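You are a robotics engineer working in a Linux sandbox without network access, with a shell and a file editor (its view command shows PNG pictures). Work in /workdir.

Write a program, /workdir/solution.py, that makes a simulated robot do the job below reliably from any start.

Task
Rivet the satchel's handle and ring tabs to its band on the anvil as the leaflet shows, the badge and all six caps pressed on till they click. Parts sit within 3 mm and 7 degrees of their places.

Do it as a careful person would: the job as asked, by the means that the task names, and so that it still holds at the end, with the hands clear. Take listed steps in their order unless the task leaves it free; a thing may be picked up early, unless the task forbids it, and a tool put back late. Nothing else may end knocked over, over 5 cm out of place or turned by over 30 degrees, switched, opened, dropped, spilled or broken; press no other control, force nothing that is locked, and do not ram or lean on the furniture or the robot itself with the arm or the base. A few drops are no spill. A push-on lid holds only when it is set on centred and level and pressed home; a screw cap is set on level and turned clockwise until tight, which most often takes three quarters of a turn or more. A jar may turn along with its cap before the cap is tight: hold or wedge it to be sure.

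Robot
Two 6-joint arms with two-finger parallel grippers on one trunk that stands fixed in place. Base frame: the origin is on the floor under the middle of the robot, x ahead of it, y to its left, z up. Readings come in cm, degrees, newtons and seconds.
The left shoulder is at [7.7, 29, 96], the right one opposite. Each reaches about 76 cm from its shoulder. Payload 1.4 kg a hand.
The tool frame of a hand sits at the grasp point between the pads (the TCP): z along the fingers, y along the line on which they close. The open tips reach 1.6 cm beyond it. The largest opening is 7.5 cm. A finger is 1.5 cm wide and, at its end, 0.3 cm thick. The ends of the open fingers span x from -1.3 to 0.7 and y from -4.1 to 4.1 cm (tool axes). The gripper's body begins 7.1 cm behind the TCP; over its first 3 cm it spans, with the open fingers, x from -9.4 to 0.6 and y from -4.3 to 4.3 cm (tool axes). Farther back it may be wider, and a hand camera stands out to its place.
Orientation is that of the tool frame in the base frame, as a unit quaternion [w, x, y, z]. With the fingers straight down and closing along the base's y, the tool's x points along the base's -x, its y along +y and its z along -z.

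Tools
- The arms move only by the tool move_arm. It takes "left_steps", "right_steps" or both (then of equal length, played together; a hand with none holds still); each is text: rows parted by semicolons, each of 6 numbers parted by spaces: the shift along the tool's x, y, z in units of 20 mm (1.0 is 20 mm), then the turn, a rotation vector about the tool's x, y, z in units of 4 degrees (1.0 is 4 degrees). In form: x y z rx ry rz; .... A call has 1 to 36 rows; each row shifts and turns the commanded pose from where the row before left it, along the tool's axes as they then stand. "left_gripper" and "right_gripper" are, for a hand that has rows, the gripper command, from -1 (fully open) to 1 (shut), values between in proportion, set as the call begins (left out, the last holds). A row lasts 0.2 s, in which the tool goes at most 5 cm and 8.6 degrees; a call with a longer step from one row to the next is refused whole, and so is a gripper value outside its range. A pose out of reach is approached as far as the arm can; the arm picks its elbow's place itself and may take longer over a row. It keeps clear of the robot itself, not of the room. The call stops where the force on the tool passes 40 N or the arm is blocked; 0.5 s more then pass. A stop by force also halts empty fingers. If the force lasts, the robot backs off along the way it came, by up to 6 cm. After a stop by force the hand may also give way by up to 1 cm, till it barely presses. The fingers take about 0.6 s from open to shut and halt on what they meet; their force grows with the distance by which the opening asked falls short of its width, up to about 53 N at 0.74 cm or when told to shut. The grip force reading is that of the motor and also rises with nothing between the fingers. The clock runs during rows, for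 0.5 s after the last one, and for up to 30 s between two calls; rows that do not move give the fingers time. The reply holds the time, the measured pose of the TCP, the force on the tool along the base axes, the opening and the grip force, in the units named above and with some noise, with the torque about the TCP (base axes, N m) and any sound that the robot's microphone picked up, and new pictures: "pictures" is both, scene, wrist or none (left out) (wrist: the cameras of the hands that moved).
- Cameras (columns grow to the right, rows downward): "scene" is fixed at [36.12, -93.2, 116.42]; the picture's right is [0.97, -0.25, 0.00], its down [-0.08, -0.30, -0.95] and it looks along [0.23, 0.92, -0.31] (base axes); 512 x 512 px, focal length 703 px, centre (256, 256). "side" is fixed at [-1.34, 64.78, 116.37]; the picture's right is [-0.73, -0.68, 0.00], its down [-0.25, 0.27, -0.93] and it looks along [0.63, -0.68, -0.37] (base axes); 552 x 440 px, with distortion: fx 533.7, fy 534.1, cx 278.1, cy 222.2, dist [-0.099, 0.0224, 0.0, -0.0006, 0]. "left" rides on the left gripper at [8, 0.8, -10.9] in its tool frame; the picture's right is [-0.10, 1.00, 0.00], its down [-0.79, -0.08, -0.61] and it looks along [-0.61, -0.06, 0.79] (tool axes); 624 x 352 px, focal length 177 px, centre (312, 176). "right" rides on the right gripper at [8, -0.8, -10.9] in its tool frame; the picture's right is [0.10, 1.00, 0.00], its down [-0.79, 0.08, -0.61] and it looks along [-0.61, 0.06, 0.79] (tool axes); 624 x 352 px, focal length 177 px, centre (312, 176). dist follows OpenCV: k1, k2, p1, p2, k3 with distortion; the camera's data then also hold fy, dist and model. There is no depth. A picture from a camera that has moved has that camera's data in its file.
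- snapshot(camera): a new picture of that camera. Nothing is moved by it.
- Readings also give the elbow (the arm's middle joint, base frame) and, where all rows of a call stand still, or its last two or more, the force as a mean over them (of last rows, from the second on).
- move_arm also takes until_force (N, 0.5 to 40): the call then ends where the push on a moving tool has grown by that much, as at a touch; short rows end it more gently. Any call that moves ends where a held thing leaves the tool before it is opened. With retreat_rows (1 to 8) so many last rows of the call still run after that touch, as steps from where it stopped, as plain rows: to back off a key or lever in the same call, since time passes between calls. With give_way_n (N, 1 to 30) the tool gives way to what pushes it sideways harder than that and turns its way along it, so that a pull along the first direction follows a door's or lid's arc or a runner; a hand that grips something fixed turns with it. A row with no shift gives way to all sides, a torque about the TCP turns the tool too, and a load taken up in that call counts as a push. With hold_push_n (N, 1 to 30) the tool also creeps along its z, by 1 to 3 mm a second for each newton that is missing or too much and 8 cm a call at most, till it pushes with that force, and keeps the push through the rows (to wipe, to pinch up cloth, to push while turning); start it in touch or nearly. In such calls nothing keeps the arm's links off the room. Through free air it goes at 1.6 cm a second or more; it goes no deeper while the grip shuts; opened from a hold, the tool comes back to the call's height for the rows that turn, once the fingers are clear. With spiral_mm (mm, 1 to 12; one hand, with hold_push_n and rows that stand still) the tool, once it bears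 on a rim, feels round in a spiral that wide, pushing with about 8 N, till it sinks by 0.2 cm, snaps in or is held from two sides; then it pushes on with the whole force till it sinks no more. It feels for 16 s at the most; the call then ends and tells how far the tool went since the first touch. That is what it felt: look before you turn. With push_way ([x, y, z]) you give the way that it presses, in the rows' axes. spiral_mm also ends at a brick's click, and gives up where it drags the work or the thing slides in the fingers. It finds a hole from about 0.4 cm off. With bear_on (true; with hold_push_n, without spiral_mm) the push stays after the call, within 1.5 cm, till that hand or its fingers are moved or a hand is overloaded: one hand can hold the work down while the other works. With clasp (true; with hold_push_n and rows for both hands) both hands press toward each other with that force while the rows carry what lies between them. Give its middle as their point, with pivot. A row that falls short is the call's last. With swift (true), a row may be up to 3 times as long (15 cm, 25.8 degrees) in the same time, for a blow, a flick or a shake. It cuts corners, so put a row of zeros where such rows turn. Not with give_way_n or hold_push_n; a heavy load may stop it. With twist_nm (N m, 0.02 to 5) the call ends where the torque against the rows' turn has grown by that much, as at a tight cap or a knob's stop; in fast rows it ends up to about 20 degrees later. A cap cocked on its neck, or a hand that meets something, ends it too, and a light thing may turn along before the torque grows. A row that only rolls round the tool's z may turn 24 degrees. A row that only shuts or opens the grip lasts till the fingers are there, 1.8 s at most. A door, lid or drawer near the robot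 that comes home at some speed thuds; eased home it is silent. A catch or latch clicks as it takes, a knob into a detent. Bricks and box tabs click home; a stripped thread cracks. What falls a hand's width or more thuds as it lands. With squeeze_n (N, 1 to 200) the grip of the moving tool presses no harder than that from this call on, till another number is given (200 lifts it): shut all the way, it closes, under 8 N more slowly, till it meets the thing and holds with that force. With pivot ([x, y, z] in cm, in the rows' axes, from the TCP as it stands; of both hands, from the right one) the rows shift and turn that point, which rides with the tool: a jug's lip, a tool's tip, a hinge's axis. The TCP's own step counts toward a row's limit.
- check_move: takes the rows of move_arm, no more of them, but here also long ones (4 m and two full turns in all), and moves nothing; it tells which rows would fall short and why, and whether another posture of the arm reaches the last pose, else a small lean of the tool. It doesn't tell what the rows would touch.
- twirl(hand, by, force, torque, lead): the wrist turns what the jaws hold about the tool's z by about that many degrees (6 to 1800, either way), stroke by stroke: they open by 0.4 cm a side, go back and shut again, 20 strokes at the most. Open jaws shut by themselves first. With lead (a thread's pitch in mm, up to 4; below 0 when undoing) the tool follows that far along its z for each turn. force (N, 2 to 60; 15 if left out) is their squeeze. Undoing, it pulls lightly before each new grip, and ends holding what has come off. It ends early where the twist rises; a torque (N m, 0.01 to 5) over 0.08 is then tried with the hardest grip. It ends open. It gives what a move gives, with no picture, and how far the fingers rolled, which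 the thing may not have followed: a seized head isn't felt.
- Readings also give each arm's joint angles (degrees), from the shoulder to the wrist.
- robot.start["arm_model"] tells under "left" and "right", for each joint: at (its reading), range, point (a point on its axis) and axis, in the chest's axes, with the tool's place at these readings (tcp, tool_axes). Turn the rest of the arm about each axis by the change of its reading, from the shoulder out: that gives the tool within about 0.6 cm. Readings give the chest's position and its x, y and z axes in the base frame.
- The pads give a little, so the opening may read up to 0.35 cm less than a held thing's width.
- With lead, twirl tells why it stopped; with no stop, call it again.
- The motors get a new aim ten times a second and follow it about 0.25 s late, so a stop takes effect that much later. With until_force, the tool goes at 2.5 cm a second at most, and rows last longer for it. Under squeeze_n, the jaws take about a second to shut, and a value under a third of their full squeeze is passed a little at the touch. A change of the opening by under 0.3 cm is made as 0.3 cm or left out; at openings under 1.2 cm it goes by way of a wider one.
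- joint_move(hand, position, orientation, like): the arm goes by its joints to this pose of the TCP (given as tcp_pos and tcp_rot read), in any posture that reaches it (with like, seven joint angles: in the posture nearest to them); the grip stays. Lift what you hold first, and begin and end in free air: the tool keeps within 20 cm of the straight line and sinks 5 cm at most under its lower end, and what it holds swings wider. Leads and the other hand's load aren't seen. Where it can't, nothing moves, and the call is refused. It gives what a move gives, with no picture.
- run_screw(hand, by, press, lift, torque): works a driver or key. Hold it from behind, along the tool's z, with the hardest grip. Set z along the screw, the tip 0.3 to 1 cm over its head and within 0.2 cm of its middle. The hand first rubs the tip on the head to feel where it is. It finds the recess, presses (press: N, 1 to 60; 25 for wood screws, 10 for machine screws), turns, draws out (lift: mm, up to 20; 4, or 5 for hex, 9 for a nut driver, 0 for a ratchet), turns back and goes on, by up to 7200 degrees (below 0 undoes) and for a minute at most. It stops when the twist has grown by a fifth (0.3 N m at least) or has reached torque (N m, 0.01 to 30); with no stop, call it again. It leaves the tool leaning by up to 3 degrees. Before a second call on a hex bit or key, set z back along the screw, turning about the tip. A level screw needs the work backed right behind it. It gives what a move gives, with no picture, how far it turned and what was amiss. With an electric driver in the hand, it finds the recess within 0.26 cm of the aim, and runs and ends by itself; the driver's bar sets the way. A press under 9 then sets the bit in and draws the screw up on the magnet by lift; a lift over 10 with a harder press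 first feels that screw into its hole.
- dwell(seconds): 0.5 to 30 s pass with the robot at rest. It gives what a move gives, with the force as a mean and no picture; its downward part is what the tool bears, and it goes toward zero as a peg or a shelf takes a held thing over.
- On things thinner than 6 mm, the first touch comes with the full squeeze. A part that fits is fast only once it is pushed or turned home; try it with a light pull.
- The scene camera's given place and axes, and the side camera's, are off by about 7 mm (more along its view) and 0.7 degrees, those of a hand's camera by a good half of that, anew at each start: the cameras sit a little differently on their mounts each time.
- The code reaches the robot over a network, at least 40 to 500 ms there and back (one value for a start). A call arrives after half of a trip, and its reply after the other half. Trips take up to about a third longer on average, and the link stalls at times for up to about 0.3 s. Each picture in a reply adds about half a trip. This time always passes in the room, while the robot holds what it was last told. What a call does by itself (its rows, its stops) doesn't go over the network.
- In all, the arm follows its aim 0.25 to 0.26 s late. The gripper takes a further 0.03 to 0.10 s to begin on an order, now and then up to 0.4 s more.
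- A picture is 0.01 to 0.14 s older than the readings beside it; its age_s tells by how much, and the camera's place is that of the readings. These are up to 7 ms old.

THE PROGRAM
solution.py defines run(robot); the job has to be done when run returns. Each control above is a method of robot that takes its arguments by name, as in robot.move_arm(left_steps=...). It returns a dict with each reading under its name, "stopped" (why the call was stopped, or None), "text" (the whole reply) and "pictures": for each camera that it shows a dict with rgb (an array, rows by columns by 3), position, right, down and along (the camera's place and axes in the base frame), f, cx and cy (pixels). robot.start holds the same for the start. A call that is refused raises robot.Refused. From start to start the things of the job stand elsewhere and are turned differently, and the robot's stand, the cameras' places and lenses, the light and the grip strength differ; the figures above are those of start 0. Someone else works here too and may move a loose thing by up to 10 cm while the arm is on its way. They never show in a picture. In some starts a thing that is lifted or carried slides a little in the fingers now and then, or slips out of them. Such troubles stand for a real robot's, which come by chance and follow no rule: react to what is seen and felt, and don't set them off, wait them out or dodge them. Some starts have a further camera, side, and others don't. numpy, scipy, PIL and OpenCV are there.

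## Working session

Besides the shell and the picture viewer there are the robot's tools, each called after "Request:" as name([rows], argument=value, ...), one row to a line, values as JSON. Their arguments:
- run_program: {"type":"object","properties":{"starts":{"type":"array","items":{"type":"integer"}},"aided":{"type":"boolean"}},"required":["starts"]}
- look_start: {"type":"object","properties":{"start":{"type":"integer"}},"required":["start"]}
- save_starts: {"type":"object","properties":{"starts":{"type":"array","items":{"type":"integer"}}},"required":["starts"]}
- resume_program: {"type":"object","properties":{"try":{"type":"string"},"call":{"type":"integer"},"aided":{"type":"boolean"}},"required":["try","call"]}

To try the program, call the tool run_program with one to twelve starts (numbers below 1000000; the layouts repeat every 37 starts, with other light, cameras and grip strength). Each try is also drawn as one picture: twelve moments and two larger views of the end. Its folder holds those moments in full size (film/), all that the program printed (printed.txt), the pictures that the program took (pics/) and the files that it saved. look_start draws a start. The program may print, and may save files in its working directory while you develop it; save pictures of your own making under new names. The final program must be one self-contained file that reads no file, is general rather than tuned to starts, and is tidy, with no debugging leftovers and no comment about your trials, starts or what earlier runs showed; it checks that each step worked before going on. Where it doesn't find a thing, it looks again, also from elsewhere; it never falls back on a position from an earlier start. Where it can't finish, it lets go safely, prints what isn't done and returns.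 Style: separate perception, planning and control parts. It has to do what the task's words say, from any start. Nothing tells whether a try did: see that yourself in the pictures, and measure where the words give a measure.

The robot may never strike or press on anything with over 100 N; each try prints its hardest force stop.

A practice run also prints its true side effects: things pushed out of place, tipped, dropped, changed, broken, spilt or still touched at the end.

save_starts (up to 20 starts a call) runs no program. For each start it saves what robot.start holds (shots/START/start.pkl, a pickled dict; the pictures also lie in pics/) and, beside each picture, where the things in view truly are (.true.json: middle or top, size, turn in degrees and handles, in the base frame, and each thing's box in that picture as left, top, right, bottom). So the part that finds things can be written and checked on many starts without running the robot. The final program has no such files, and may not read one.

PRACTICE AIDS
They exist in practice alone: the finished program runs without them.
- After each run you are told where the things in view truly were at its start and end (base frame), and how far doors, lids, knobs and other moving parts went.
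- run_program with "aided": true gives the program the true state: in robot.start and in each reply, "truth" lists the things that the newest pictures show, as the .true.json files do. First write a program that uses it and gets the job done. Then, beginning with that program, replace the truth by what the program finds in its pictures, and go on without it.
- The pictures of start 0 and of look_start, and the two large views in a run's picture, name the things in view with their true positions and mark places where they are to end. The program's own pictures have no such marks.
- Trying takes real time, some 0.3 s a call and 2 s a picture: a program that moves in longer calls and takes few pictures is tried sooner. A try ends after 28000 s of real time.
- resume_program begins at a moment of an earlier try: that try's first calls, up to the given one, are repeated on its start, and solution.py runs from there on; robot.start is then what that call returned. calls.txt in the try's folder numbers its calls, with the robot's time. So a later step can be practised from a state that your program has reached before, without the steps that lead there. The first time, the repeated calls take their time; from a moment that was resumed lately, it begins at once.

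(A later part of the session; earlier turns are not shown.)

```bash
cd /workdir; grep -v "^   dab\|^    tried\|^    ends\|in hand" runs/063_start276/dev.txt | cut -c1-260 | sed -n 1,400p | tail -230
```

```text
 seen [ 0.12 -0.11  0.02 -0.    0.   -0.  ] [0.95] None
  belies 22 0.95
 at grasp err [-0.   -0.03 -0.02 -0.13 -0.08 -0.2 ] [-0.31  0.11  0.14]
 shut w 0.32 of 0.36 []
  belies 15 1.00
   levelled [-0.21 -0.11  0.21] None
   levelled [-0.04 -0.02  0.04] None
  DABS post left [-0.01 -0.01 -0.17] 9
 RESULT post at 12.1 cm from  q 0.94 [-0.03  0.04 -0.03 -2.44 -0.49  0.  ] None call 223
 RESULT post at 9.6 cm from t q 0.98 [-0.    0.08 -0.03 -2.66 -0.11  0.  ] None call 223
 RESULT post at 7.5 cm from t q 0.94 [ 0.01  0.09 -0.03  3.85 -2.32 -0.  ] None call 223
STEP DONE the post at 12.1 cm from the anvil's middle call 223 real 751
PLAN post at -12.1 cm from post [ 45.6 -11.3  75.2]->[47.5 -3.1 76.4] right cost 0.2 tilt 15->15 az -60->30 at [ 0.2 -0.3  0.9]
 seen [-0.04 -0.07  0.02  0.   -0.   -0.  ] [1.0] None
  belies 19 1.00
 at grasp err [-0.03  0.02  0.   -0.    0.08  0.02] [-1.28 -0.51  0.08]
 shut w 0.32 of 0.36 []
  belies 13 1.00
   levelled [-0.11 -0.07  0.13] None
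  DABS post right [-0.07  0.02 -0.23] 8
PLAN post at -9.6 cm from  post [51.5 -6.3 74.1]->[47.5 -0.6 76.4] right cost 0.5 tilt 20->20 az 75->30 at [0.1 0.3 1. ]
 seen [ 0.11 -0.26 -0.1  -0.    0.    0.  ] [1.0] None
  belies 13 1.00
 at grasp err [-0.11 -0.04  0.04 -0.14  0.42  0.11] [-1.09 -0.7   1.97]
 shut w 0.32 of 0.36 []
  belies 5 0.62
   levelled [-0.04 -0.02  0.04] None
  DABS post right [-0.03 -0.05 -0.2 ] 2
PLAN post at -7.5 cm from  post [ 59.9 -12.9  74. ]->[47.5  1.5 76.4] right cost 0.7 tilt 30->30 az 15->0 at [0.3 0.1 1.1]
 seen [ 0.04  0.01 -0.02 -0.   -0.    0.  ] [1.0] None
  belies 23 1.00
 at grasp err [-0.02 -0.   -0.05 -0.14  0.31 -0.06] [-0.55 -0.12  0.39]
 shut w 0.32 of 0.36 []
  belies 12 0.92
   levelled [-0.18 -0.01  0.11] None
  DABS post right [-0.05 -0.02 -0.2 ] 3
 RESULT post at -12.1 cm from q 0.66 [ 0.01 -0.11 -0.09 -1.81 -1.29 -0.  ] None call 304
 RESULT post at -9.6 cm from  q 0.75 [-0.04 -0.09 -0.01  1.4  -3.99 -0.  ] None call 304
 RESULT post at -7.5 cm from  q 0.78 [-0.04 -0.1   0.01  1.15 -1.97  0.  ] None call 304
STEP DONE the post at -12.1 cm from the anvil's middle call 304 real 925
PLAN strip at 0.0 cm from  strip [39.7 38.3 76. ]->[47.5  9.  76.6] left cost 1.6 tilt 10->10 az 5->-90 at [ 0.3  0.  -0.3]
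 seen [-0.06  0.07  0.06 -0.    0.    0.18] [0.94] None
  belies 272 0.94
 at grasp err [ 0.01 -0.07 -0.04 -0.11  0.06 -0.16] [-0.09 -0.26  0.23]
 shut w 2.75 of 2.78 []
  belies 241 0.96
  DABS strip left [-0.08  0.2  -0.81] 9
 RESULT strip at 0.0 cm from  q 0.80 [ 0.06 -0.03  0.02 -0.22  1.79 -0.02] None call 345
  gleam 0.43  gleam 0.42  gleam 0.28  gleam 0.46  gleam 0.40  gleam 0.29  gleam 0.48  gleam 0.37  gleam 0.31  gleam 0.28  gleam 0.41  gleam 0.49  gleam 0.27  gleam 0.44  gleam 0.49  gleam 0.27  gleam 0.46  gleam 0.41 POSTS [True, True, True, True, True, True]
  gleam 0.43  gleam 0.42  gleam 0.28  gleam 0.46  gleam 0.40  gleam 0.29  gleam 0.48  gleam 0.37  gleam 0.31  gleam 0.28  gleam 0.41  gleam 0.49  gleam 0.27  gleam 0.44  gleam 0.49  gleam 0.27  gleam 0.46  gleam 0.41STEP DONE the strip at 0.0 cm from the anvil
PLAN band at 0.0 cm from t band [40.3 31.6 76. ]->[47.5  9.  76.8] left cost 0.1 tilt 10->10 az 6->-90 at [ 0.3  0.  -0.3]
 seen [-0.03  0.06  0.04  0.   -0.   -0.  ] [0.83, 0.83, 0.84, 0.82] None
  belies 299 0.82
 at grasp err [-0.01  0.01 -0.    0.01  0.07  0.01] [-0.05 -0.13  0.7 ]
 shut w 3.94 of 4.06 []
  belies 265 0.84
  DABS band left [-0.05  0.05 -0.5 ] 5
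 RESULT band at 0.0 cm from t q 0.78 [-0.14 -0.02  0.   -0.19 -0.27  0.03] None call 375
STEP DONE the band at 0.0 cm from the anvil's middle call 375 real 1178
PLAN badge at 0.0 cm from  badge [37.   3.1 75.4]->[47.5  9.  77.2] left cost 0.1 tilt 10->10 az -77->-90 at [-0.4  0.   0.4]
 seen [-0.03 -0.01 -0.    0.   -0.   -0.05] [0.93] None
  belies 27 0.96
 at grasp err [ 0.01  0.   -0.04 -0.12 -0.01 -0.3 ] [-0.25 -0.12 -0.05]
 shut w 1.68 of 1.76 []
  belies 26 1.00
   levelled [0.01 0.1  0.11] None
  DABS badge left [-0.01  0.01 -0.18] 1
 RESULT badge at 0.0 cm from  q 0.97 [ 0.07  0.04 -0.   -0.2  -0.36 -0.28] None call 407
PUSH badge [47.5  9.1 77.2]->[47.5  9.1 77.2] left cost 0.0 tilt 12->12 az -30->-30 at [-0.3 -0.5  0.7] r 46
   on top [ 0.03 -0.07  0.15] [1.   0.02 5.18] 0.38
    HEARD heard: snap call 415
   press 20 [ 0.02  0.04 -0.06] [ 0.3  -0.02  2.68] most 35.4 12 ['heard: snap']
  SNAP badge True 20
  belies 409 0.79
STEP DONE the badge at 0.0 cm from the anvil's middle call 417 real 1290
PLAN ring tab at 12.1 cm f ring tab [30.5 -8.7 74. ]->[47.4 21.1 77.1] left cost 0.0 tilt 10->10 az -26->0 at [ 1.6 -0.1  1.7]
 seen [ 0.    0.09 -0.    0.    0.   -0.17] [0.88, 0.86, 0.88, 0.86] None
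  belies 72 0.88
 at grasp err [ 0.08  0.04 -0.06 -0.12 -0.06  0.24] [ 0.44 -0.73 -0.11]
 shut w 0.32 of 0.34 []
  belies 63 0.94
  DABS ring tab left [-0.07 -0.03 -0.76] 1
 RESULT ring tab at 12.1 cm f q 0.75 [-0.12 -0.02  0.02  0.49 -0.21 -0.18] None call 442
STEP DONE the ring tab at 12.1 cm from the anvil's middle call 442 real 1356
PLAN ring tab at -12.1 cm  ring tab [52.8 11.7 74. ]->[47.5 -3.1 77.1] left cost 5.1 tilt 35->35 az 36->-90 at [1.9 0.  0.9]
 seen [ 0.04 -0.02 -0.   -0.    0.   -0.57] [0.88, 0.88, 0.86, 0.89] None
  belies 101 0.89
 at grasp err [-0.04 -0.09  0.02 -0.    0.02  0.07] [-0.78 -0.05  0.81]
 shut w 2.93 of 3.00 []
  belies 43 0.67
  DABS ring tab left [-0.14  0.2  -0.8 ] 1
 RESULT ring tab at -12.1 cm  q 0.76 [ 0.06 -0.08  0.05 -0.24 -0.44  0.49] None call 468
STEP DONE the ring tab at -12.1 cm from the anvil's middle call 468 real 1452
PLAN handle at 0.0 cm from handle [62.9  5.  74. ]->[47.5  9.  77.1] left cost 3.1 tilt 38->38 az -93->-90 at [-0.4 -0.4  3.8]
 seen [0.12 0.17 0.01 0.   0.   0.08] [0.96] None
  belies 150 0.96
 at grasp err [ 0.01 -0.03 -0.1  -0.31 -0.13 -0.22] [-0.18 -0.35  0.01]
 shut w 1.65 of 1.72 []
  belies 168 0.92
TROUBLE the handle does not go over its posts call 512
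PLAN handle at 0.0 cm from handle [63.1  5.2 74. ]->[47.5  9.  77.1] left cost 3.1 tilt 33->33 az 87->90 at [-0.2 -0.4  3.7]
 seen [-0.01 -0.17  0.   -0.   -0.    1.01] [0.93] None
  belies 151 0.93
 at grasp err [ 0.06  0.06 -0.03 -0.02  0.18  0.37] [ 0.38 -0.6   0.49]
 shut w 1.65 of 1.72 []
  belies 173 0.93
  DABS handle left [-0.26  0.14 -0.73] 2
 RESULT handle at 0.0 cm from q 0.74 [ 0.09  0.1   0.04 -0.1  -0.77  0.06] None call 556
STEP DONE the handle at 0.0 cm from the anvil's middle call 556 real 2058
PLAN cap at 12.1 cm from t cap [41.5 24.9 73.9]->[47.4 21.1 77.6] left cost 0.7 tilt 0->0 az -105->-90 at [-0.1 -0.3  0.1]
 seen [ 0.02  0.01 -0.06 -0.    0.    0.  ] [1.0] None
  belies 21 1.00
 at grasp err [-0.   -0.08  0.11 -0.21  0.19 -0.1 ] [-1.86 -0.46  3.73]
 shut w 1.13 of 1.14 []
  belies 14 1.00
  DABS cap left [-0.05 -0.13 -0.53] 1
    HEARD heard: snap call 576
   press 20 [ 0.01  0.02 -0.13] [-0.84 -0.11  2.49] most 37.0 12 ['heard: snap']
  SNAPHELD cap True 20 tilt 0 r 42 w 1.1 [ 0.01  0.02 -0.13  0.09  0.08 -0.14]
  belies 72 0.69
STEP DONE the cap at 12.1 cm from the anvil's middle call 580 real 2165
PLAN cap at -12.1 cm from  cap [41.6 -1.  73.9]->[47.5 -3.1 77.6] left cost 2.0 tilt 30->30 az -15->-90 at [ 0.3 -0.1  0.5]
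 seen [ 0.04 -0.08 -0.03 -0.    0.   -0.  ] [1.0] None
  belies 23 1.00
 at grasp err [ 0.01 -0.03  0.15  0.06  0.21  0.08] [-2.41  1.87  4.3 ]
 shut w 1.13 of 1.14 []
  belies 16 1.00
  DABS cap left [-0.01  0.06 -0.44] 1
   press 20 [-0.06 -0.12 -0.03] [-1.8   1.17  1.6 ] most 29.9 13 []
   press 25 [-0.12 -0.19 -0.03] [0.2  0.49 2.81] most 29.9 13 []
   press 29 [-0.1  -0.18 -0.02] [-1.25  0.82  2.19] most 29.9 16 []
   press 29 [-0.11 -0.18 -0.02] [0.28 0.34 2.53] most 29.9 22 []
  SNAPHELD cap False 30 tilt 30 r 53 w 1.1 [-0.11 -0.18 -0.02 -0.98  0.4  -0.06]
TROUBLE the cap does not snap on call 606
EXAMINED cap [37.4 17.  74. ] t0 9.00 -> cap [37.1 16.9 74. ] t0 0.96 3 None call 626
PLAN cap at -12.1 cm from  cap [33.  11.9 74. ]->[47.5 -3.1 77.6] right cost 4.3 tilt 0->0 az -45->105 at [ 0.2 -0.2  0.1]
 seen [-0.08 -0.13 -0.03 -0.   -0.    0.  ] [1.0] None
  belies 20 1.00
 at grasp err [ 0.07 -0.07  0.17  0.06 -0.17 -0.03] [ 0.05 -1.63  4.17]
 shut w 1.13 of 1.14 []
  belies 15 1.00
  DABS cap right [-0.    0.01 -0.36] 2
   press 20 [ 0.02 -0.11 -0.01] [0.2  1.01 3.09] most 35.5 13 []
   press 25 [ 0.04 -0.14  0.  ] [-0.32 -0.66  1.84] most 35.5 13 []
    HEARD heard: snap call 654
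   press 29 [-0.02 -0.1  -0.11] [-1.4  -0.73  2.01] most 35.5 14 ['heard: snap']
  SNAPHELD cap True 29 tilt 0 r 49 w 1.1 [-0.02 -0.1  -0.11  0.16  0.02  0.1 ]
  belies 82 0.59
STEP DONE the cap at -12.1 cm from the anvil's middle call 658 real 2673
PLAN cap at -9.6 cm from t cap [ 58.1 -21.3  74. ]->[47.5 -0.6 77.6] right cost 0.9 tilt 25->25 az -15->-15 at [ 0.3 -0.1  0.4]
 seen [0. 0. 0. 0. 0. 0.] [0.0, 0.0, 0.0, 0.0] None
  belies 22 0.00
TROUBLE a cap is not where it should be call 660
rivets ['cap [ 67.6 -19.1  74. ] t0 0.92']
EXAMINED cap [ 67.6 -19.1  74. ] t0 0.92 -> post [ 67.3 -19.2  74.5] t106 0.94 3 None call 674
rivets []
rivets []
rivets []
rivets []
rivets ['cap [47.8  8.5 77. ] t0 0.60']
EXAMINED cap [47.8  8.5 77. ] t0 0.60 -> cap [47.4  7.8 77.6] t90 0.75 3 None call 708
rivets []
rivets []
rivets []
rivets []
rivets []
rivets []
ANVIL [47.46  9.   74.  ] 90.2 call 756 cpu 243 mem ['192684', '173224']
STOCK cap(30.5,20.0,74.0) cap(55.2,18.9,74.0) cap(37.1,16.9,74.0) post(67.3,-19.2,74.5 t106)
PLAN cap at -9.6 cm from t cap [37.1 16.9 74. ]->[47.5 -0.6 77.6] right cost 0.9 tilt 30->30 az 60->-15 at [0.2 0.3 0.5]
 seen [ 0.37 -0.04  0.04 -0.    0.    0.  ] [1.0] None
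  belies 23 1.00
 at grasp err [ 0.07 -0.12  0.1  -0.1   0.05  0.03] [-0.96 -1.89  2.28]
 shut w 1.13 of 1.14 []
  belies 14 1.00
  DABS cap right [ 0.03 -0.12 -0.46] 1
   press 20 [ 0.04 -0.04 -0.02] [-0.17  0.02  1.95] most 32.9 13 []
   press 25 [ 0.14 -0.06 -0.05] [-0.45  0.05  2.39] most 32.9 13 []
    HEARD heard: snap call 777
   press 29 [ 0.08 -0.14 -0.13] [-0.26 -0.35  1.56] most 32.9 15 ['heard: snap']
  SNAPHELD cap True 29 tilt 31 r 50 w 1.1 [ 0.08 -0.14 -0.13  0.06 -0.01 -0.34]
  belies 305 0.97
STEP DONE the cap at -9.6 cm from the anvil's middle call 781 real 3135
PLAN cap at -7.5 cm from t cap [30.5 20.  74. ]->[47.5  1.5 77.6] right cost 1.1 tilt 30->30 az 90->60 at [0.  0.3 0.5]
 seen [ 0.03  0.26  0.12 -0.    0.    0.  ] [1.0] None
  belies 22 1.00
 at grasp err [-0.05  0.07  0.18  0.12  0.04 -0.  ] [-1.44 -2.36  4.11]
 shut w 1.13 of 1.14 []
  belies 16 1.00
  DABS cap right [ 0.04  0.03 -0.53] 1
    HEARD heard: snap call 804
   press 20 [-0.09  0.02 -0.15] [-0.34 -0.11  2.4 ] most 31.7 13 ['heard: snap']
  SNAPHELD cap True 20 tilt 31 r 52 w 1.1 [-0.09  0.02 -0.15  0.45  0.09  0.2 ]
  belies 166 0.90
STEP DONE the cap at -7.5 cm from the anvil's middle call 808 real 3257
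PLAN cap at 7.5 cm from th cap [55.2 18.9 74. ]->[47.4 16.5 77.6] left cost 0.3 tilt 20->20 az -15->30 at [ 0.3 -0.1  0.4]
 seen [ 0.07  0.01 -0.06 -0.    0.   -0.  ] [1.0] None
  belies 23 1.00
 at grasp err [-0.08  0.01  0.15  0.    0.18  0.05] [-2.5   0.75  4.69]
 shut w 1.10 of 1.14 []
  belies 14 0.79
  DABS cap left [-0.13 -0.06 -0.4 ] 1
   press 20 [ 0.02 -0.02 -0.01] [-0.64 -0.02  3.98] most 37.0 13 []
    HEARD heard: snap call 833
   press 25 [ 0.02 -0.04 -0.1 ] [-0.95 -0.01  2.11] most 37.0 13 ['heard: snap']
  SNAPHELD cap True 25 tilt 23 r 43 w 1.1 [ 0.02 -0.04 -0.1  -0.13 -0.03  0.11]
  belies 321 0.93
STEP DONE the cap at 7.5 cm from the anvil's middle call 837 real 3397
rivets ['cap [47.4  8.1 78. ] t179 0.82', 'cap [47.4 10.2 77.1] t0 0.77']
EXAMINED cap [47.4  8.1 78. ] t179 0.82 -> cap [47.5  8.  77.1] t0 0.73 3 None call 850
ANVIL [47.46  9.   74.  ] 90.2 call 850 cpu 266 mem ['192684', '173224']
STOCK post(67.3,-19.2,74.5 t106) cap(47.5,8.0,77.1)
PLAN cap at 9.6 cm from th cap [47.5  8.  77.1]->[47.4 18.6 77.6] left cost 43.3 tilt 0->0 az -90->75 at [-0.  -0.3  0.1]
 seen [0. 0. 0. 0. 0. 0.] [0.0, 0.0, 0.0, 0.0] None
  belies 0 0.00
 at grasp err [ 0.02 -0.05  0.02 -0.12 -0.26 -0.03] [ 1.24 -1.01  1.54]
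 shut w 1.62 of 1.14 []
TROUBLE a cap is not where it should be call 861
rivets ['cap [47.4  8.  77. ] t0 0.78', 'cap [47.3  9.7 77.6] t89 0.70']
EXAMINED cap [47.4  8.  77. ] t0 0.78 -> cap [47.3  8.  77.9] t179 0.86 3 None call 876
ANVIL [47.46  9.   74.  ] 90.2 call 876 cpu 282 mem ['192684', '174784']
STOCK post(67.3,-19.2,74.5 t106) cap(47.3,8.0,77.9 t179)
TROUBLE no hand gets at a cap call 876
TROUBLE no hand gets at a cap call 877
TROUBLE no hand gets at a cap call 878
TROUBLE no hand gets at a cap call 879
TROUBLE no hand gets at a cap call 880
TROUBLE no hand gets at a cap call 881
Stopped: no hand gets at a cap.
Not done: the cap at 9.6 cm from the anvil's middle.
```

```bash
cd /workdir; cat src/23_find.py
```

```text
def ramp(values, low, high):
    return np.clip((values - low) / (high - low), 0, 1)


# How much colours, given by their channels, look like a material, from 0 to 1.
MATERIALS = {
    "light": lambda c: ramp(c("grey"), 0, 1.1),
    "gold": lambda c: ramp(c("gold"), 0.08, 0.3),
    "brown": lambda c: ramp(c("gold"), -0.04, -0.15) * ramp(c("grey"), 0.75, 0.55) * ramp(c("red"), 0.03, 0.1),
    "orange": lambda c: ramp(c("red"), 0.16, 0.22) * ramp(c("grey"), 0.45, 0.65),
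    "wood": lambda c: ramp(abs(c("red") - 0.13), 0.1, 0.04) * ramp(c("gold"), -0.15, -0.05),
    "green": lambda c: ramp(c("red"), 0.0, -0.12) * ramp(c("gold"), 0.05, 0.2),
    "grey": lambda c: ramp(abs(c("red")), 0.07, 0.03) * ramp(c("grey"), 0.5, 0.75),
}


class Plan:
    """Looks down on the table: the views are laid out on a level of the bench, in cells of a fixed size."""

    def __init__(self, views, bench, screens=(), cell=0.2, low=(-27, -38), high=(30, 54)):
        self.views, self.bench, self.screens, self.cell, self.mosaics = views, bench, screens, cell, {}
        self.grid = np.stack(np.meshgrid(*(np.arange(a, b, cell) for a, b in zip(low, high))), -1)

    def mosaic(self, material, height):
        """How much each cell looks like the material. Near views count most, and those hardly in
        which a screen may hide the cell."""
        if (material, height) not in self.mosaics:
            points = apply(self.bench, np.dstack([self.grid, np.full(self.grid.shape[:2], height)]))
            total = weights = 0
            for view in self.views:
                pixels, trust = view.project(points), np.full_like(view.clear, 30)
                for body in self.screens:
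                    for piece in body.shape.solids:
                        fill(trust, view.project(apply(body.pose, piece.corners)))
                weight = sample(view.clear * trust, pixels, cv2.INTER_NEAREST) * norm(points - view.camera[:3, 3]) ** -3.0
                total = total + weight * MATERIALS[material](functools.partial(channel, view.values("rgb", pixels)))
                weights = weights + weight
            self.mosaics[material, height] = (total / np.maximum(weights, 1e-9)).astype(np.float32)
        return self.mosaics[material, height]

    def is_ours(self, place):
        """Whether a small part at this place belongs to the job, and not to the one beside it."""
        x, y, _ = apply(inverse(self.bench), place)
        return x > -23 and y < 33

    def peaks(self, material, height, least):
        """The places at this height that look more like the material than those round them, the best first."""
        likeness = cv2.GaussianBlur(self.mosaic(material, height), (0, 0), 0.8)
        tops = (likeness == cv2.dilate(likeness, np.ones((7, 7)))) & (likeness > least)
        cells = self.grid[tops][np.argsort(-likeness[tops])]
        return apply(self.bench, prism(cells, height))

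    def kernel(self, yaw, inside, reach):
        """A patch turned by yaw that averages over the cells where inside(along, across) holds."""
        ticks = np.arange(-int(reach / self.cell), int(reach / self.cell) + 1) * self.cell
        turned = (ticks + 1j * ticks[:, None]) * np.exp(-1j * np.radians(yaw))
        patch = inside(turned.real, turned.imag).astype(np.float32)
        return patch / patch.sum()

    def search(self, shape, level, count, known, stands=()):
        """The best (score, pose) pairs for a shape on this level, beside the known bodies and over the stands."""
        terms, yaws, reach = PATTERNS[shape]
        best, best_yaws = -np.inf, 0
        for yaw in yaws:
            scores = sum(weight * cv2.filter2D(self.mosaic(material, level + height), -1, self.kernel(yaw, inside, reach),
                                               borderType=cv2.BORDER_REPLICATE) for weight, material, height, inside in terms)
            best, best_yaws = np.maximum(best, scores), np.where(scores > best, yaw, best_yaws)
        taken = np.zeros(self.grid.shape[:2], np.uint8)
        for body in known:
            for piece in body.shape.solids:
                corners = apply(inverse(self.bench) @ body.pose, piece.corners)
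                fill(taken, (corners[:, :2] - self.grid[0, 0]) / self.cell)
        best, found = best - cv2.dilate(taken, np.ones((9, 9))), []
        for stand in stands:
            best -= norm(self.grid - apply(inverse(self.bench), stand.place)[:2]) > stand.shape.radius
        for _ in range(count):
            cell = np.unravel_index(best.argmax(), best.shape)
            found.append((best[cell], self.bench @ pose((*self.grid[cell], level), best_yaws[cell] * Z)))
            best[norm(self.grid - self.grid[cell]) < 2.5] = -np.inf
        return found


def box(half_length, half_width, x=0.0, y=0.0):
    return lambda along, across: (abs(along - x) < half_length) & (abs(across - y) < half_width)


def rim(inner, outer):
    return lambda along, across: box(*outer)(along, across) & ~box(*inner)(along, across)


def mirrored(inside):
    return lambda along, across: inside(abs(along), abs(across))


def round_posts(inner, outer):
    def inside(along, across):
        distance = np.hypot(abs(along[..., None] - POST_PLACES).min(-1), across)
        return (inner <= distance) & (distance < outer)
    return inside


# What each kind of thing looks like from above: its terms, each a weight, a material, a height
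# and a region; the yaws at which it may stand; and how far the terms reach.
PATTERNS = {
    ANVIL: ([(1, "light", 2.6, box(13.5, 0.9)), (-2, "light", 0.8, rim((14.2, 1.3), (15, 2.9))),
             (1, "light", 0.8, rim((15.3, 3.3), (16.3, 4.3)))], np.arange(20, 161, 2), 17),
    BLOCK: ([(1, "wood", 1.2, box(5.8, 7.8)), (-1, "wood", 1.2, rim((6.3, 8.3), (8, 10)))], np.arange(0, 180, 3), 13),
    BAND: ([(1, "orange", 0.3, box(14, 1.8)), (-1, "orange", 0.3, rim((14.4, 2.2), (15.6, 3.2)))],
           np.arange(-90, 90, 2), 16),
    STRIP: ([(-1, "light", 0.15, round_posts(0, 0.25)), (1, "light", 0.15, round_posts(0.45, 1.0)),
             (0.4, "grey", 0.15, box(13, 1.2)), (-0.3, "grey", 0.15, mirrored(box(8, 0.3, 0, 1.9)))],
            np.arange(-90, 90, 1.5), 14),
    HANDLE: ([(0.7, "brown", 0.3, mirrored(box(2.2, 1.0, 8.2))), (0.3, "brown", 4.6, box(2, 0.6)),
              (-0.7, "brown", 0.3, mirrored(lambda a, b: (a > 7) & rim((10.9, 1.5), (11.8, 2.4))(a, b)))],
             np.arange(0, 180, 3), 12.5),
    TAB: ([(0.6, "brown", 0.3, box(0.9, 0.9, 0.1)), (0.3, "gold", 2.7, box(0.2, 0.7, 1.6)),
           (0.3, "gold", 1.4, lambda a, b: box(0.2, 0.2, 1.6, 1.35)(a, abs(b))),
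           (-0.6, "brown", 0.3, lambda a, b: (a < 0.8) & rim((1.2, 1.3), (1.8, 1.9))(a, b))], np.arange(0, 360, 10), 2.7),
    BADGE: ([(0.5, "green", 0.75, box(0.55, 0.25)), (0.5, "gold", 0.6, mirrored(box(0.3, 0.35, 1.4))),
             (-0.5, "gold", 0.6, rim((2.1, 1.1), (2.5, 1.7)))], np.arange(0, 180, 7.5), 3.1),
}


FLAT = (1, 1, 0, 0, 0, 4)  # the spread of a thing that stands on a known level


def refine(body, views, blockers=(), reaches=(3, 2, 1.5), fewest=8):
    """Fits the body's pose to its outlines; returns the share of them that was found in place."""
    for reach in reaches:
        sightings = [trace(view, body, reach, blockers) for view in views]
        adjust(sightings, [body], tolerance=reach / 2.5)
    return match_of(sightings, fewest)


def refine_from(starts, body, views, blockers, spread, enough=0.75):
    """Fits the body's pose from each of the starts until one matches well; keeps the best."""
    best = (-1, None)
    for start in starts:
        body.pose = start
        body.expect(spread)
        best = max(best, (refine(body, views, blockers, (4, 3, 2, 1.5, 1.5)), body.pose), key=lambda pair: pair[0])
        if best[0] > enough:
            break
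    body.pose = best[1]
    return best[0]


def likely_poses(body, views, blockers, poses, axes, count=3):
    """Yields those of the poses, each shifted by up to 1.2 cm along two axes, that suit the views best."""
    shifts = np.array(list(itertools.product(np.arange(-12, 13) / 10, repeat=2))) @ axes
    scores, shown = np.zeros((2, len(poses), len(shifts)))
    for view in views:
        placed = outer_frame(view, body)
        inward = inverse(view.camera) @ placed @ inverse(body.pose)
        offsets = shifts @ inward[:3, :3].T
        for look, points, _, normals in outline_samples(view, body, blockers, spacing=2 + body.shape.radius / 4):
            steps = normals * np.maximum(0.06 * view.scale(apply(placed, points)), 1)[:, None]
            for k, each in enumerate(poses):
                pixels = view.pixels(apply(inward @ each, points) + offsets[:, None])
                inside, outside = (view.values(look.channel, pixels + k * steps, look.stitched) for k in (-1, 1))
                clear = sample(view.clear, pixels, cv2.INTER_NEAREST)
                scores[k] += np.sum(np.sqrt(ramp(contrast(look, inside, outside), 0.02, 0.3)) * clear, 1)
                shown[k] += clear.sum(1)
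    scores = scores / np.maximum(shown, 0.7 * shown.max() + 1) - 0.03 * norm(shifts)
    for _ in range(count):
        k, j = np.unravel_index(scores.argmax(), scores.shape)
        scores[max(k - 2, 0):k + 3, norm(shifts - shifts[j]) < 0.35] = -np.inf
        yield shifted(poses[k], shifts[j])


def refit(body, match_at, poses, axes, views, blockers, doubt):
    """Fits the body's pose from where it was, or from a likely pose if that matches better by
    more than the doubt; returns the match."""
    start = body.pose
    fits = [(match_at(start), body.pose)]
    if fits[0][0] < 1 - doubt:
        body.pose = start
        fits += [(match_at(each), body.pose) for each in list(likely_poses(body, views[:2], blockers, poses, axes))]
    match, body.pose = max(fits, key=lambda fit: fit[0] + doubt * (fit is fits[0]))
    body.fits = [round(float(f[0]), 2) for f in fits]  #D
    return match


def doubles(body, others):
    """Whether a post or cap has been fitted onto another brass part."""
    def overlaps(other):
        if other.shape in ROUND:
            return norm(other.middle - body.middle) < 0.6
        return other.shape in (TAB, BADGE) and other.shape.distance(apply(inverse(other.pose), [body.middle])) < 0.3

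    return body.shape in ROUND and any(overlaps(other) for other in others if other is not body and other.holder is None)


def refind(body, views, blockers):
    """Fits the pose of a standing part anew, also if it has been nudged; returns how well that matches."""
    spins = body.shape in ROUND and tilt_of(body.pose) % 140 < 40
    sweep = 0 if spins else min(50 / body.shape.radius, 20)

    def match_at(start):
        body.pose = start
        body.expect((0.15, 0.15, 0.1 if body.shape in ROUND else 0.02, 0, 0, sweep / 6))
        match = refine(body, views, blockers, (4, 3, 2, 1.5)) * (not doubles(body, blockers))
        return min(match, 0.2 + least_match([trace(view, body, 1.5, blockers) for view in views], body))

    poses = [nudged(body.pose, np.r_[0 * Z, turn * Z]) for turn in np.unique(np.linspace(-sweep, sweep, 15))]
    return refit(body, match_at, poses, np.array([X, Y]), views, blockers, 0.1)


PINCH = pose((0.1, 0, FINGER_END - 0.6))  # about where the pads hold a part

# How far a held part is expected to move from one picture to the next. A ring tab hardly turns,
# and it is often seen almost edge on, when it would look the same if it had.
PLAYS = {**dict.fromkeys(ROUND, (0.1, 0.03, 0.06, 1, 2, 0)),
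         **dict.fromkeys((STRIP, BAND, BADGE), (0.04, 0.02, 0.02, 0.3, 1.5, 0.3)),
         HANDLE: (0.04, 0.02, 0.02, 1.5, 1.5, 0.3), TAB: (0.04, 0.02, 0.03, 0.9, 0.45, 0.3)}


def track_shutting(body, view, blockers):
    """Fits the pose of a part that the fingers have just pushed into line, and that still stands."""
    if body.shape in ROUND:
        body.expect(PLAYS[body.shape])
    else:
        up = view.fingers[2, :3]
        ahead = unit(np.cross(Y, up))
        body.expect((0.1, 0.05, 0.01, 3 if body.shape in TALL else 0.3, 0.05, 1),
                    frame(PINCH[:3, 3], ahead, np.cross(up, ahead), up))
    refine(body, [view], blockers, (6, 4, 3, 2, 1.5) if body.shape in TALL else (3, 2, 1.5))


def track(body, view, blockers, first):
    """Fits the pose of a held part, also if it has turned between the fingers; it cannot have slid
    far from its first pose without dropping."""
    def slide():
        return apply(body.pose @ inverse(first), PINCH[:3, 3]) - PINCH[:3, 3]

    def match_at(start):
        body.pose = start
        body.expect(PLAYS[body.shape], None if body.shape in ROUND else PINCH)
        return refine(body, [view], blockers, (3, 2, 1.5)) - 0.3 * max(norm(slide()) - 0.3, 0)

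    if body.shape in ROUND:
        start, match = body.pose, match_of([trace(view, body, 1.5, blockers)])
        body.fits = [round(float(match), 2), round(float(match_at(start)), 2)]  #D
        if match_at(start) < max(match + 0.3, 0.75):
            body.pose = start
        return
    turns = [0] if body.shape is TAB else np.linspace(-1, 1, 21) * min(130 / body.shape.radius, 30)
    poses = [PINCH @ pose(turn=turn * Y) @ inverse(PINCH) @ shifted(body.pose, -slide()) for turn in turns]
    refit(body, match_at, poses, 0.6 * np.array([X, Z]), [view], blockers, 0.25)


def best_views(views, place, blockers, count, radius=0.55):
    """The views that show most of a small thing at this place, and largest."""
    probes = place + radius * np.array([X, -X, Y, -Y, Z, 0 * Z])
    merits = [np.mean(view.shows(probes) & ~hidden(view, probes, blockers)) ** 3 * view.scale(place)
              if view.shows(place) else 0 for view in views]
    return [views[i] for i in np.argsort(merits)[::-1][:count] if merits[i] > 0.3 * max(merits)]


BORE_PROBES = np.array([prism(circle(0.42), 0), prism(circle(0.1), 0)])


def silhouette(view, body):
    """The pixels round a small body, and how much of each it covers."""
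    middle = apply(body.pose, body.shape.middle)
    half = int(min(1.25 * view.scale(middle) * norm(view.rays(view.project(middle))) + 3, 60))
    corner = np.round(view.project(middle)) - half
    drawn = np.zeros((8 * half, 8 * half), np.uint8)
    for piece in body.shape.solids:
        fill(drawn, (view.project(apply(body.pose, piece.corners)) - corner + 0.5) * 4 - 0.5, 255)
    drawn = cv2.resize(drawn.astype(np.float32) / 255, None, None, 0.25, 0.25, cv2.INTER_AREA)
    return np.dstack(np.meshgrid(*[np.arange(2 * half)] * 2)) + corner, cv2.GaussianBlur(drawn, (0, 0), 0.8)


def bore_shows(view, cap):
    """How well a view should show a cap's bore, from 0 to 1."""
    facing = -unit(view.camera[:3, 3] - cap.place) @ cap.pose[:3, 2]
    return ramp(facing, 0.3, 0.55) * ramp(view.scale(cap.place), 6, 12) * view.shows(apply(cap.pose, BORE_PROBES)).all()


def bore_darkness(view, cap, shift):
    """How much darker than most of the rim round it a cap's bore is."""
    rim, bore = view.values("grey", view.project(apply(cap.pose, BORE_PROBES)) + shift)
    return 1 - bore.min() / max(np.percentile(rim, 20), 0.05)


def open_pixels(view, place, level, blockers):
    """The mask of a view's pixels that have nothing in front of a small part on this level, and not the floor behind it."""
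    pixels = np.argwhere(view.clear)[:, ::-1]
    pixels = pixels[norm(pixels - view.project(place)) < 2.5 * view.scale(place)]
    pixels = pixels[apply(inverse(view.eye.bench), view.on_level(pixels, TABLE))[:, 0] > TABLE_FRONT + 0.4]
    mask, origin, rays = np.zeros_like(view.clear), view.camera[:3, 3], unit(view.rays(pixels))
    if len(pixels):
        depths = np.minimum(norm(place - origin) - 0.3, (level + 0.3 - origin[2]) / np.minimum(rays[:, 2], -1e-3))
        mask[pixels[:, 1], pixels[:, 0]] = ~hidden(view, origin + rays * depths[:, None], blockers, 0.06)
    return mask


def gold_match(body, masks, play=0.25):
    """How well a gold body explains the gold round it, from about 1 down, in views that are given
    with the masks of their open pixels; each view may be off by the play."""
    misfit = total = 1e-6
    evidence = 0
    for view, mask in masks.items():
        pixels, drawn = silhouette(view, body)
        near, shift = cv2.dilate(drawn, np.ones((5, 5))) > 0.02, np.zeros(2)
        limit = play * view.scale(body.place)
        for step in (1, 1, 0):
            usable = sample(mask, pixels + shift) * near
            gold = ramp(view.values("gold", pixels + shift), 0.05, 0.43)
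            seen, modelled = (np.tensordot(usable * each + 1e-9, pixels) / np.sum(usable * each + 1e-9)
                              for each in (gold, drawn))
            shift = np.clip(shift + step * (seen - modelled), -limit, limit)
        misfit, total = misfit + np.sum(usable * (gold - drawn) ** 2), total + np.sum(usable * drawn ** 2)
        sharpness = body.shape is CAP and bore_shows(view, body)
        if sharpness:
            evidence += sharpness * np.clip(0.6 * (bore_darkness(view, body, shift) - 0.1 - 0.16 * sharpness), -0.08, 0.12)
    return 1 - misfit / total + np.clip(evidence, -0.15, 0.15)


# Each way that a post or cap can rest: the turn of its axis from upright, the height of its
# origin, and the point of its axis that looks like its middle.
RESTS = [(POST, 0, 0.0, 0.45), (POST, 106, 0.53, 0.5), (CAP, 0, 0.0, 0.45), (CAP, 90, 0.6, 0.45),
         (CAP, 180, 0.95, 0.45)]


def identify(place, level, views, blockers, rests=RESTS):
    """The post or cap, resting on this level, that best explains the gold at this place."""
    best, masks = (-np.inf, None), {view: open_pixels(view, place, level, blockers) for view in views}
    for shape, tilt, height, middle in rests:
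        options = []
        for yaw in np.arange(0, 360, 22.5) if tilt % 180 else [0]:
            guess = pose(turn=yaw * Z) @ pose(turn=tilt * Y)
            guess[:3, 3] = *(place - middle * guess[:3, 2])[:2], level + height
            options.append(Body(shape, guess, (1, 1, 0.03, 0, 0, 20 * (tilt % 180 > 0))))
        body = max(options, key=lambda option: gold_match(option, masks))
        refine(body, views, blockers, (2, 1.5, 1.5))
        best = max(best, (gold_match(body, masks) - 0.015 * (tilt > 0), body), key=lambda pair: pair[0])
    return best


def badge_likeness(badge, views):
    """How green a badge's face is and how brassy its back, in the views that show them; from 0 to 1."""
    total, weights = 0, 0.01
    for view in views:
        facing = unit(view.camera[:3, 3] - badge.middle) @ badge.pose[:3, 2]
        probes = apply(badge.pose, prism(circle(1, count=8) * (0.6, 0.2), 0.56 * (facing > 0)))
        colours = functools.partial(channel, view.values("rgb", view.project(probes)))
        green, gold = MATERIALS["green"](colours), MATERIALS["gold"](colours)
        total += facing ** 2 * np.mean(green if facing > 0 else gold * (1 - green))
        weights += facing ** 2
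    return total / weights


def identify_badge(flat, views, blockers):
    """The badge, on its pins, its edge or its face, that best explains the views over this level pose."""
    views, options = best_views(views, flat[:3, 3] + 0.5 * Z, blockers, 5), [(0, flat)]
    for roll in (19, -19, 90, -90, 180) if len(views) > 1 else ():
        badge = Body(OUTLINED_BADGE, flat)
        starts = [flat @ shifted(resting(BADGE, pose(turn=roll * X)), rise * Z) for rise in (0, 0.45)]
        match = refine_from(starts, badge, views, blockers, (1, 1, 0.3, 8, 8, 8), 0.88)
        options.append((match + 0.7 * badge_likeness(badge, views) - 0.55, badge.pose))
        print('     roll', roll, badge.place, 'tilt %.0f match %.2f like %.2f' % (tilt_of(badge.pose), match, badge_likeness(badge, views)))  #D
    score, best = max(options, key=lambda pair: pair[0])
    return score, Body(BADGE, best @ pose(turn=180 * (best[2, 1] < 0) * Z))  # always rolled the same way round


def identify_tab(guess, views, blockers):
    """The ring tab near this guess that best explains the views, and how well it does."""
    tab, views = Body(TAB, guess, FLAT), best_views(views, guess[:3, 3] + Z, blockers, 8, 1.3)
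    match = refine(tab, views, blockers, (4, 3, 2), 15) if views else 0
    if 0.35 < match < 0.75:
        match = refine_from([tab.pose @ pose(turn=yaw * Z) for yaw in (0, -20, 20)], tab, views, blockers, FLAT)
    twins = [other for other in blockers if other.shape is TAB and other.holder is None]
    return match * all(norm(other.middle - tab.middle) > 2 for other in twins), tab


def reidentify(body, views, blockers, supports):
    """What a small part turns out to be in these views, and how well that explains them."""
    lowest, under = apply(body.pose, body.shape.corners)[:, 2].min(), level_at(body.middle, supports)
    level = under if -0.1 < lowest - under < 0.7 else lowest
    if body.shape is BADGE:
        return identify_badge(pose((*body.middle[:2], level), heading(body.pose[:3, 0]) * Z), views, blockers)
    return identify(triangulate(views, np.r_[apply(body.pose, 0.45 * Z)[:2], level + 0.45]), level, views, blockers)


def level_at(place, supports):
    """The height of the top of whatever lies under this place."""
    level = TABLE
    for body in supports:
        inward = inverse(body.pose)
        for piece in body.shape.solids:
            start, end = apply(inward, [(*place[:2], TABLE + 10), (*place[:2], TABLE)])
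            level = max(level, TABLE + 10 * (1 - piece.crossed(start, end[None], 0)[0]))
    return TABLE + ANVIL_PLATE if abs(level - TABLE - 0.58) < 0.05 else level


def find_rivets(plan, supports, blockers, known):
    """The posts and caps that the plan shows besides the known ones; the surest first."""
    options = []
    for height in (0, 1.0, 2.1, 2.85):
        for place in plan.peaks("gold", height + 0.45, 0.22):
            levels = (level_at(place + step, supports) for step in 0.45 * np.array([0 * X, X, -X, Y, -Y]))
            level = next((level for level in levels if abs(level - TABLE - height) < 0.45), None)
            place[2] = (level or 0) + 0.45
            if level is None or not plan.is_ours(place) or any(
                    body.shape.distance(apply(inverse(body.pose), [place])) < 0.35 for body in (*known, *blockers)):
                continue
            seeing = best_views(plan.views, place, blockers, 6)
            if len(seeing) > 1:
                place = triangulate(seeing, place)
                if np.percentile([view.values("gold", view.project(place)) for view in seeing], 30) > 0.14:
                    options.append(identify(place, level, seeing, blockers))
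    found = []
    for score, body in sorted(options, key=lambda pair: -pair[0]):
        if score > 0.45 and all(norm((body.middle - other.middle)[:2]) > 0.95 for other in (*known, *found)):
            body.certainty = score
            found.append(body)
    print('rivets', [describe((b.certainty, b)) for b in found])  #D
    return found


def triangulate(views, place):
    """Moves a place on its level to the middle of the gold that the views show round it."""
    ticks = np.linspace(-0.8, 0.8, 17)
    around = np.dstack([*np.meshgrid(ticks, ticks), np.zeros((17, 17))]).reshape(-1, 3)
    for _ in range(2):
        gold = np.mean([np.clip(view.values("gold", view.project(place + around)), 0, 0.4)
                        for view in views], 0)
        weight = np.maximum(gold - 0.5 * gold.max(), 0) + 1e-9
        place = place + weight @ around / weight.sum()
    return place
```

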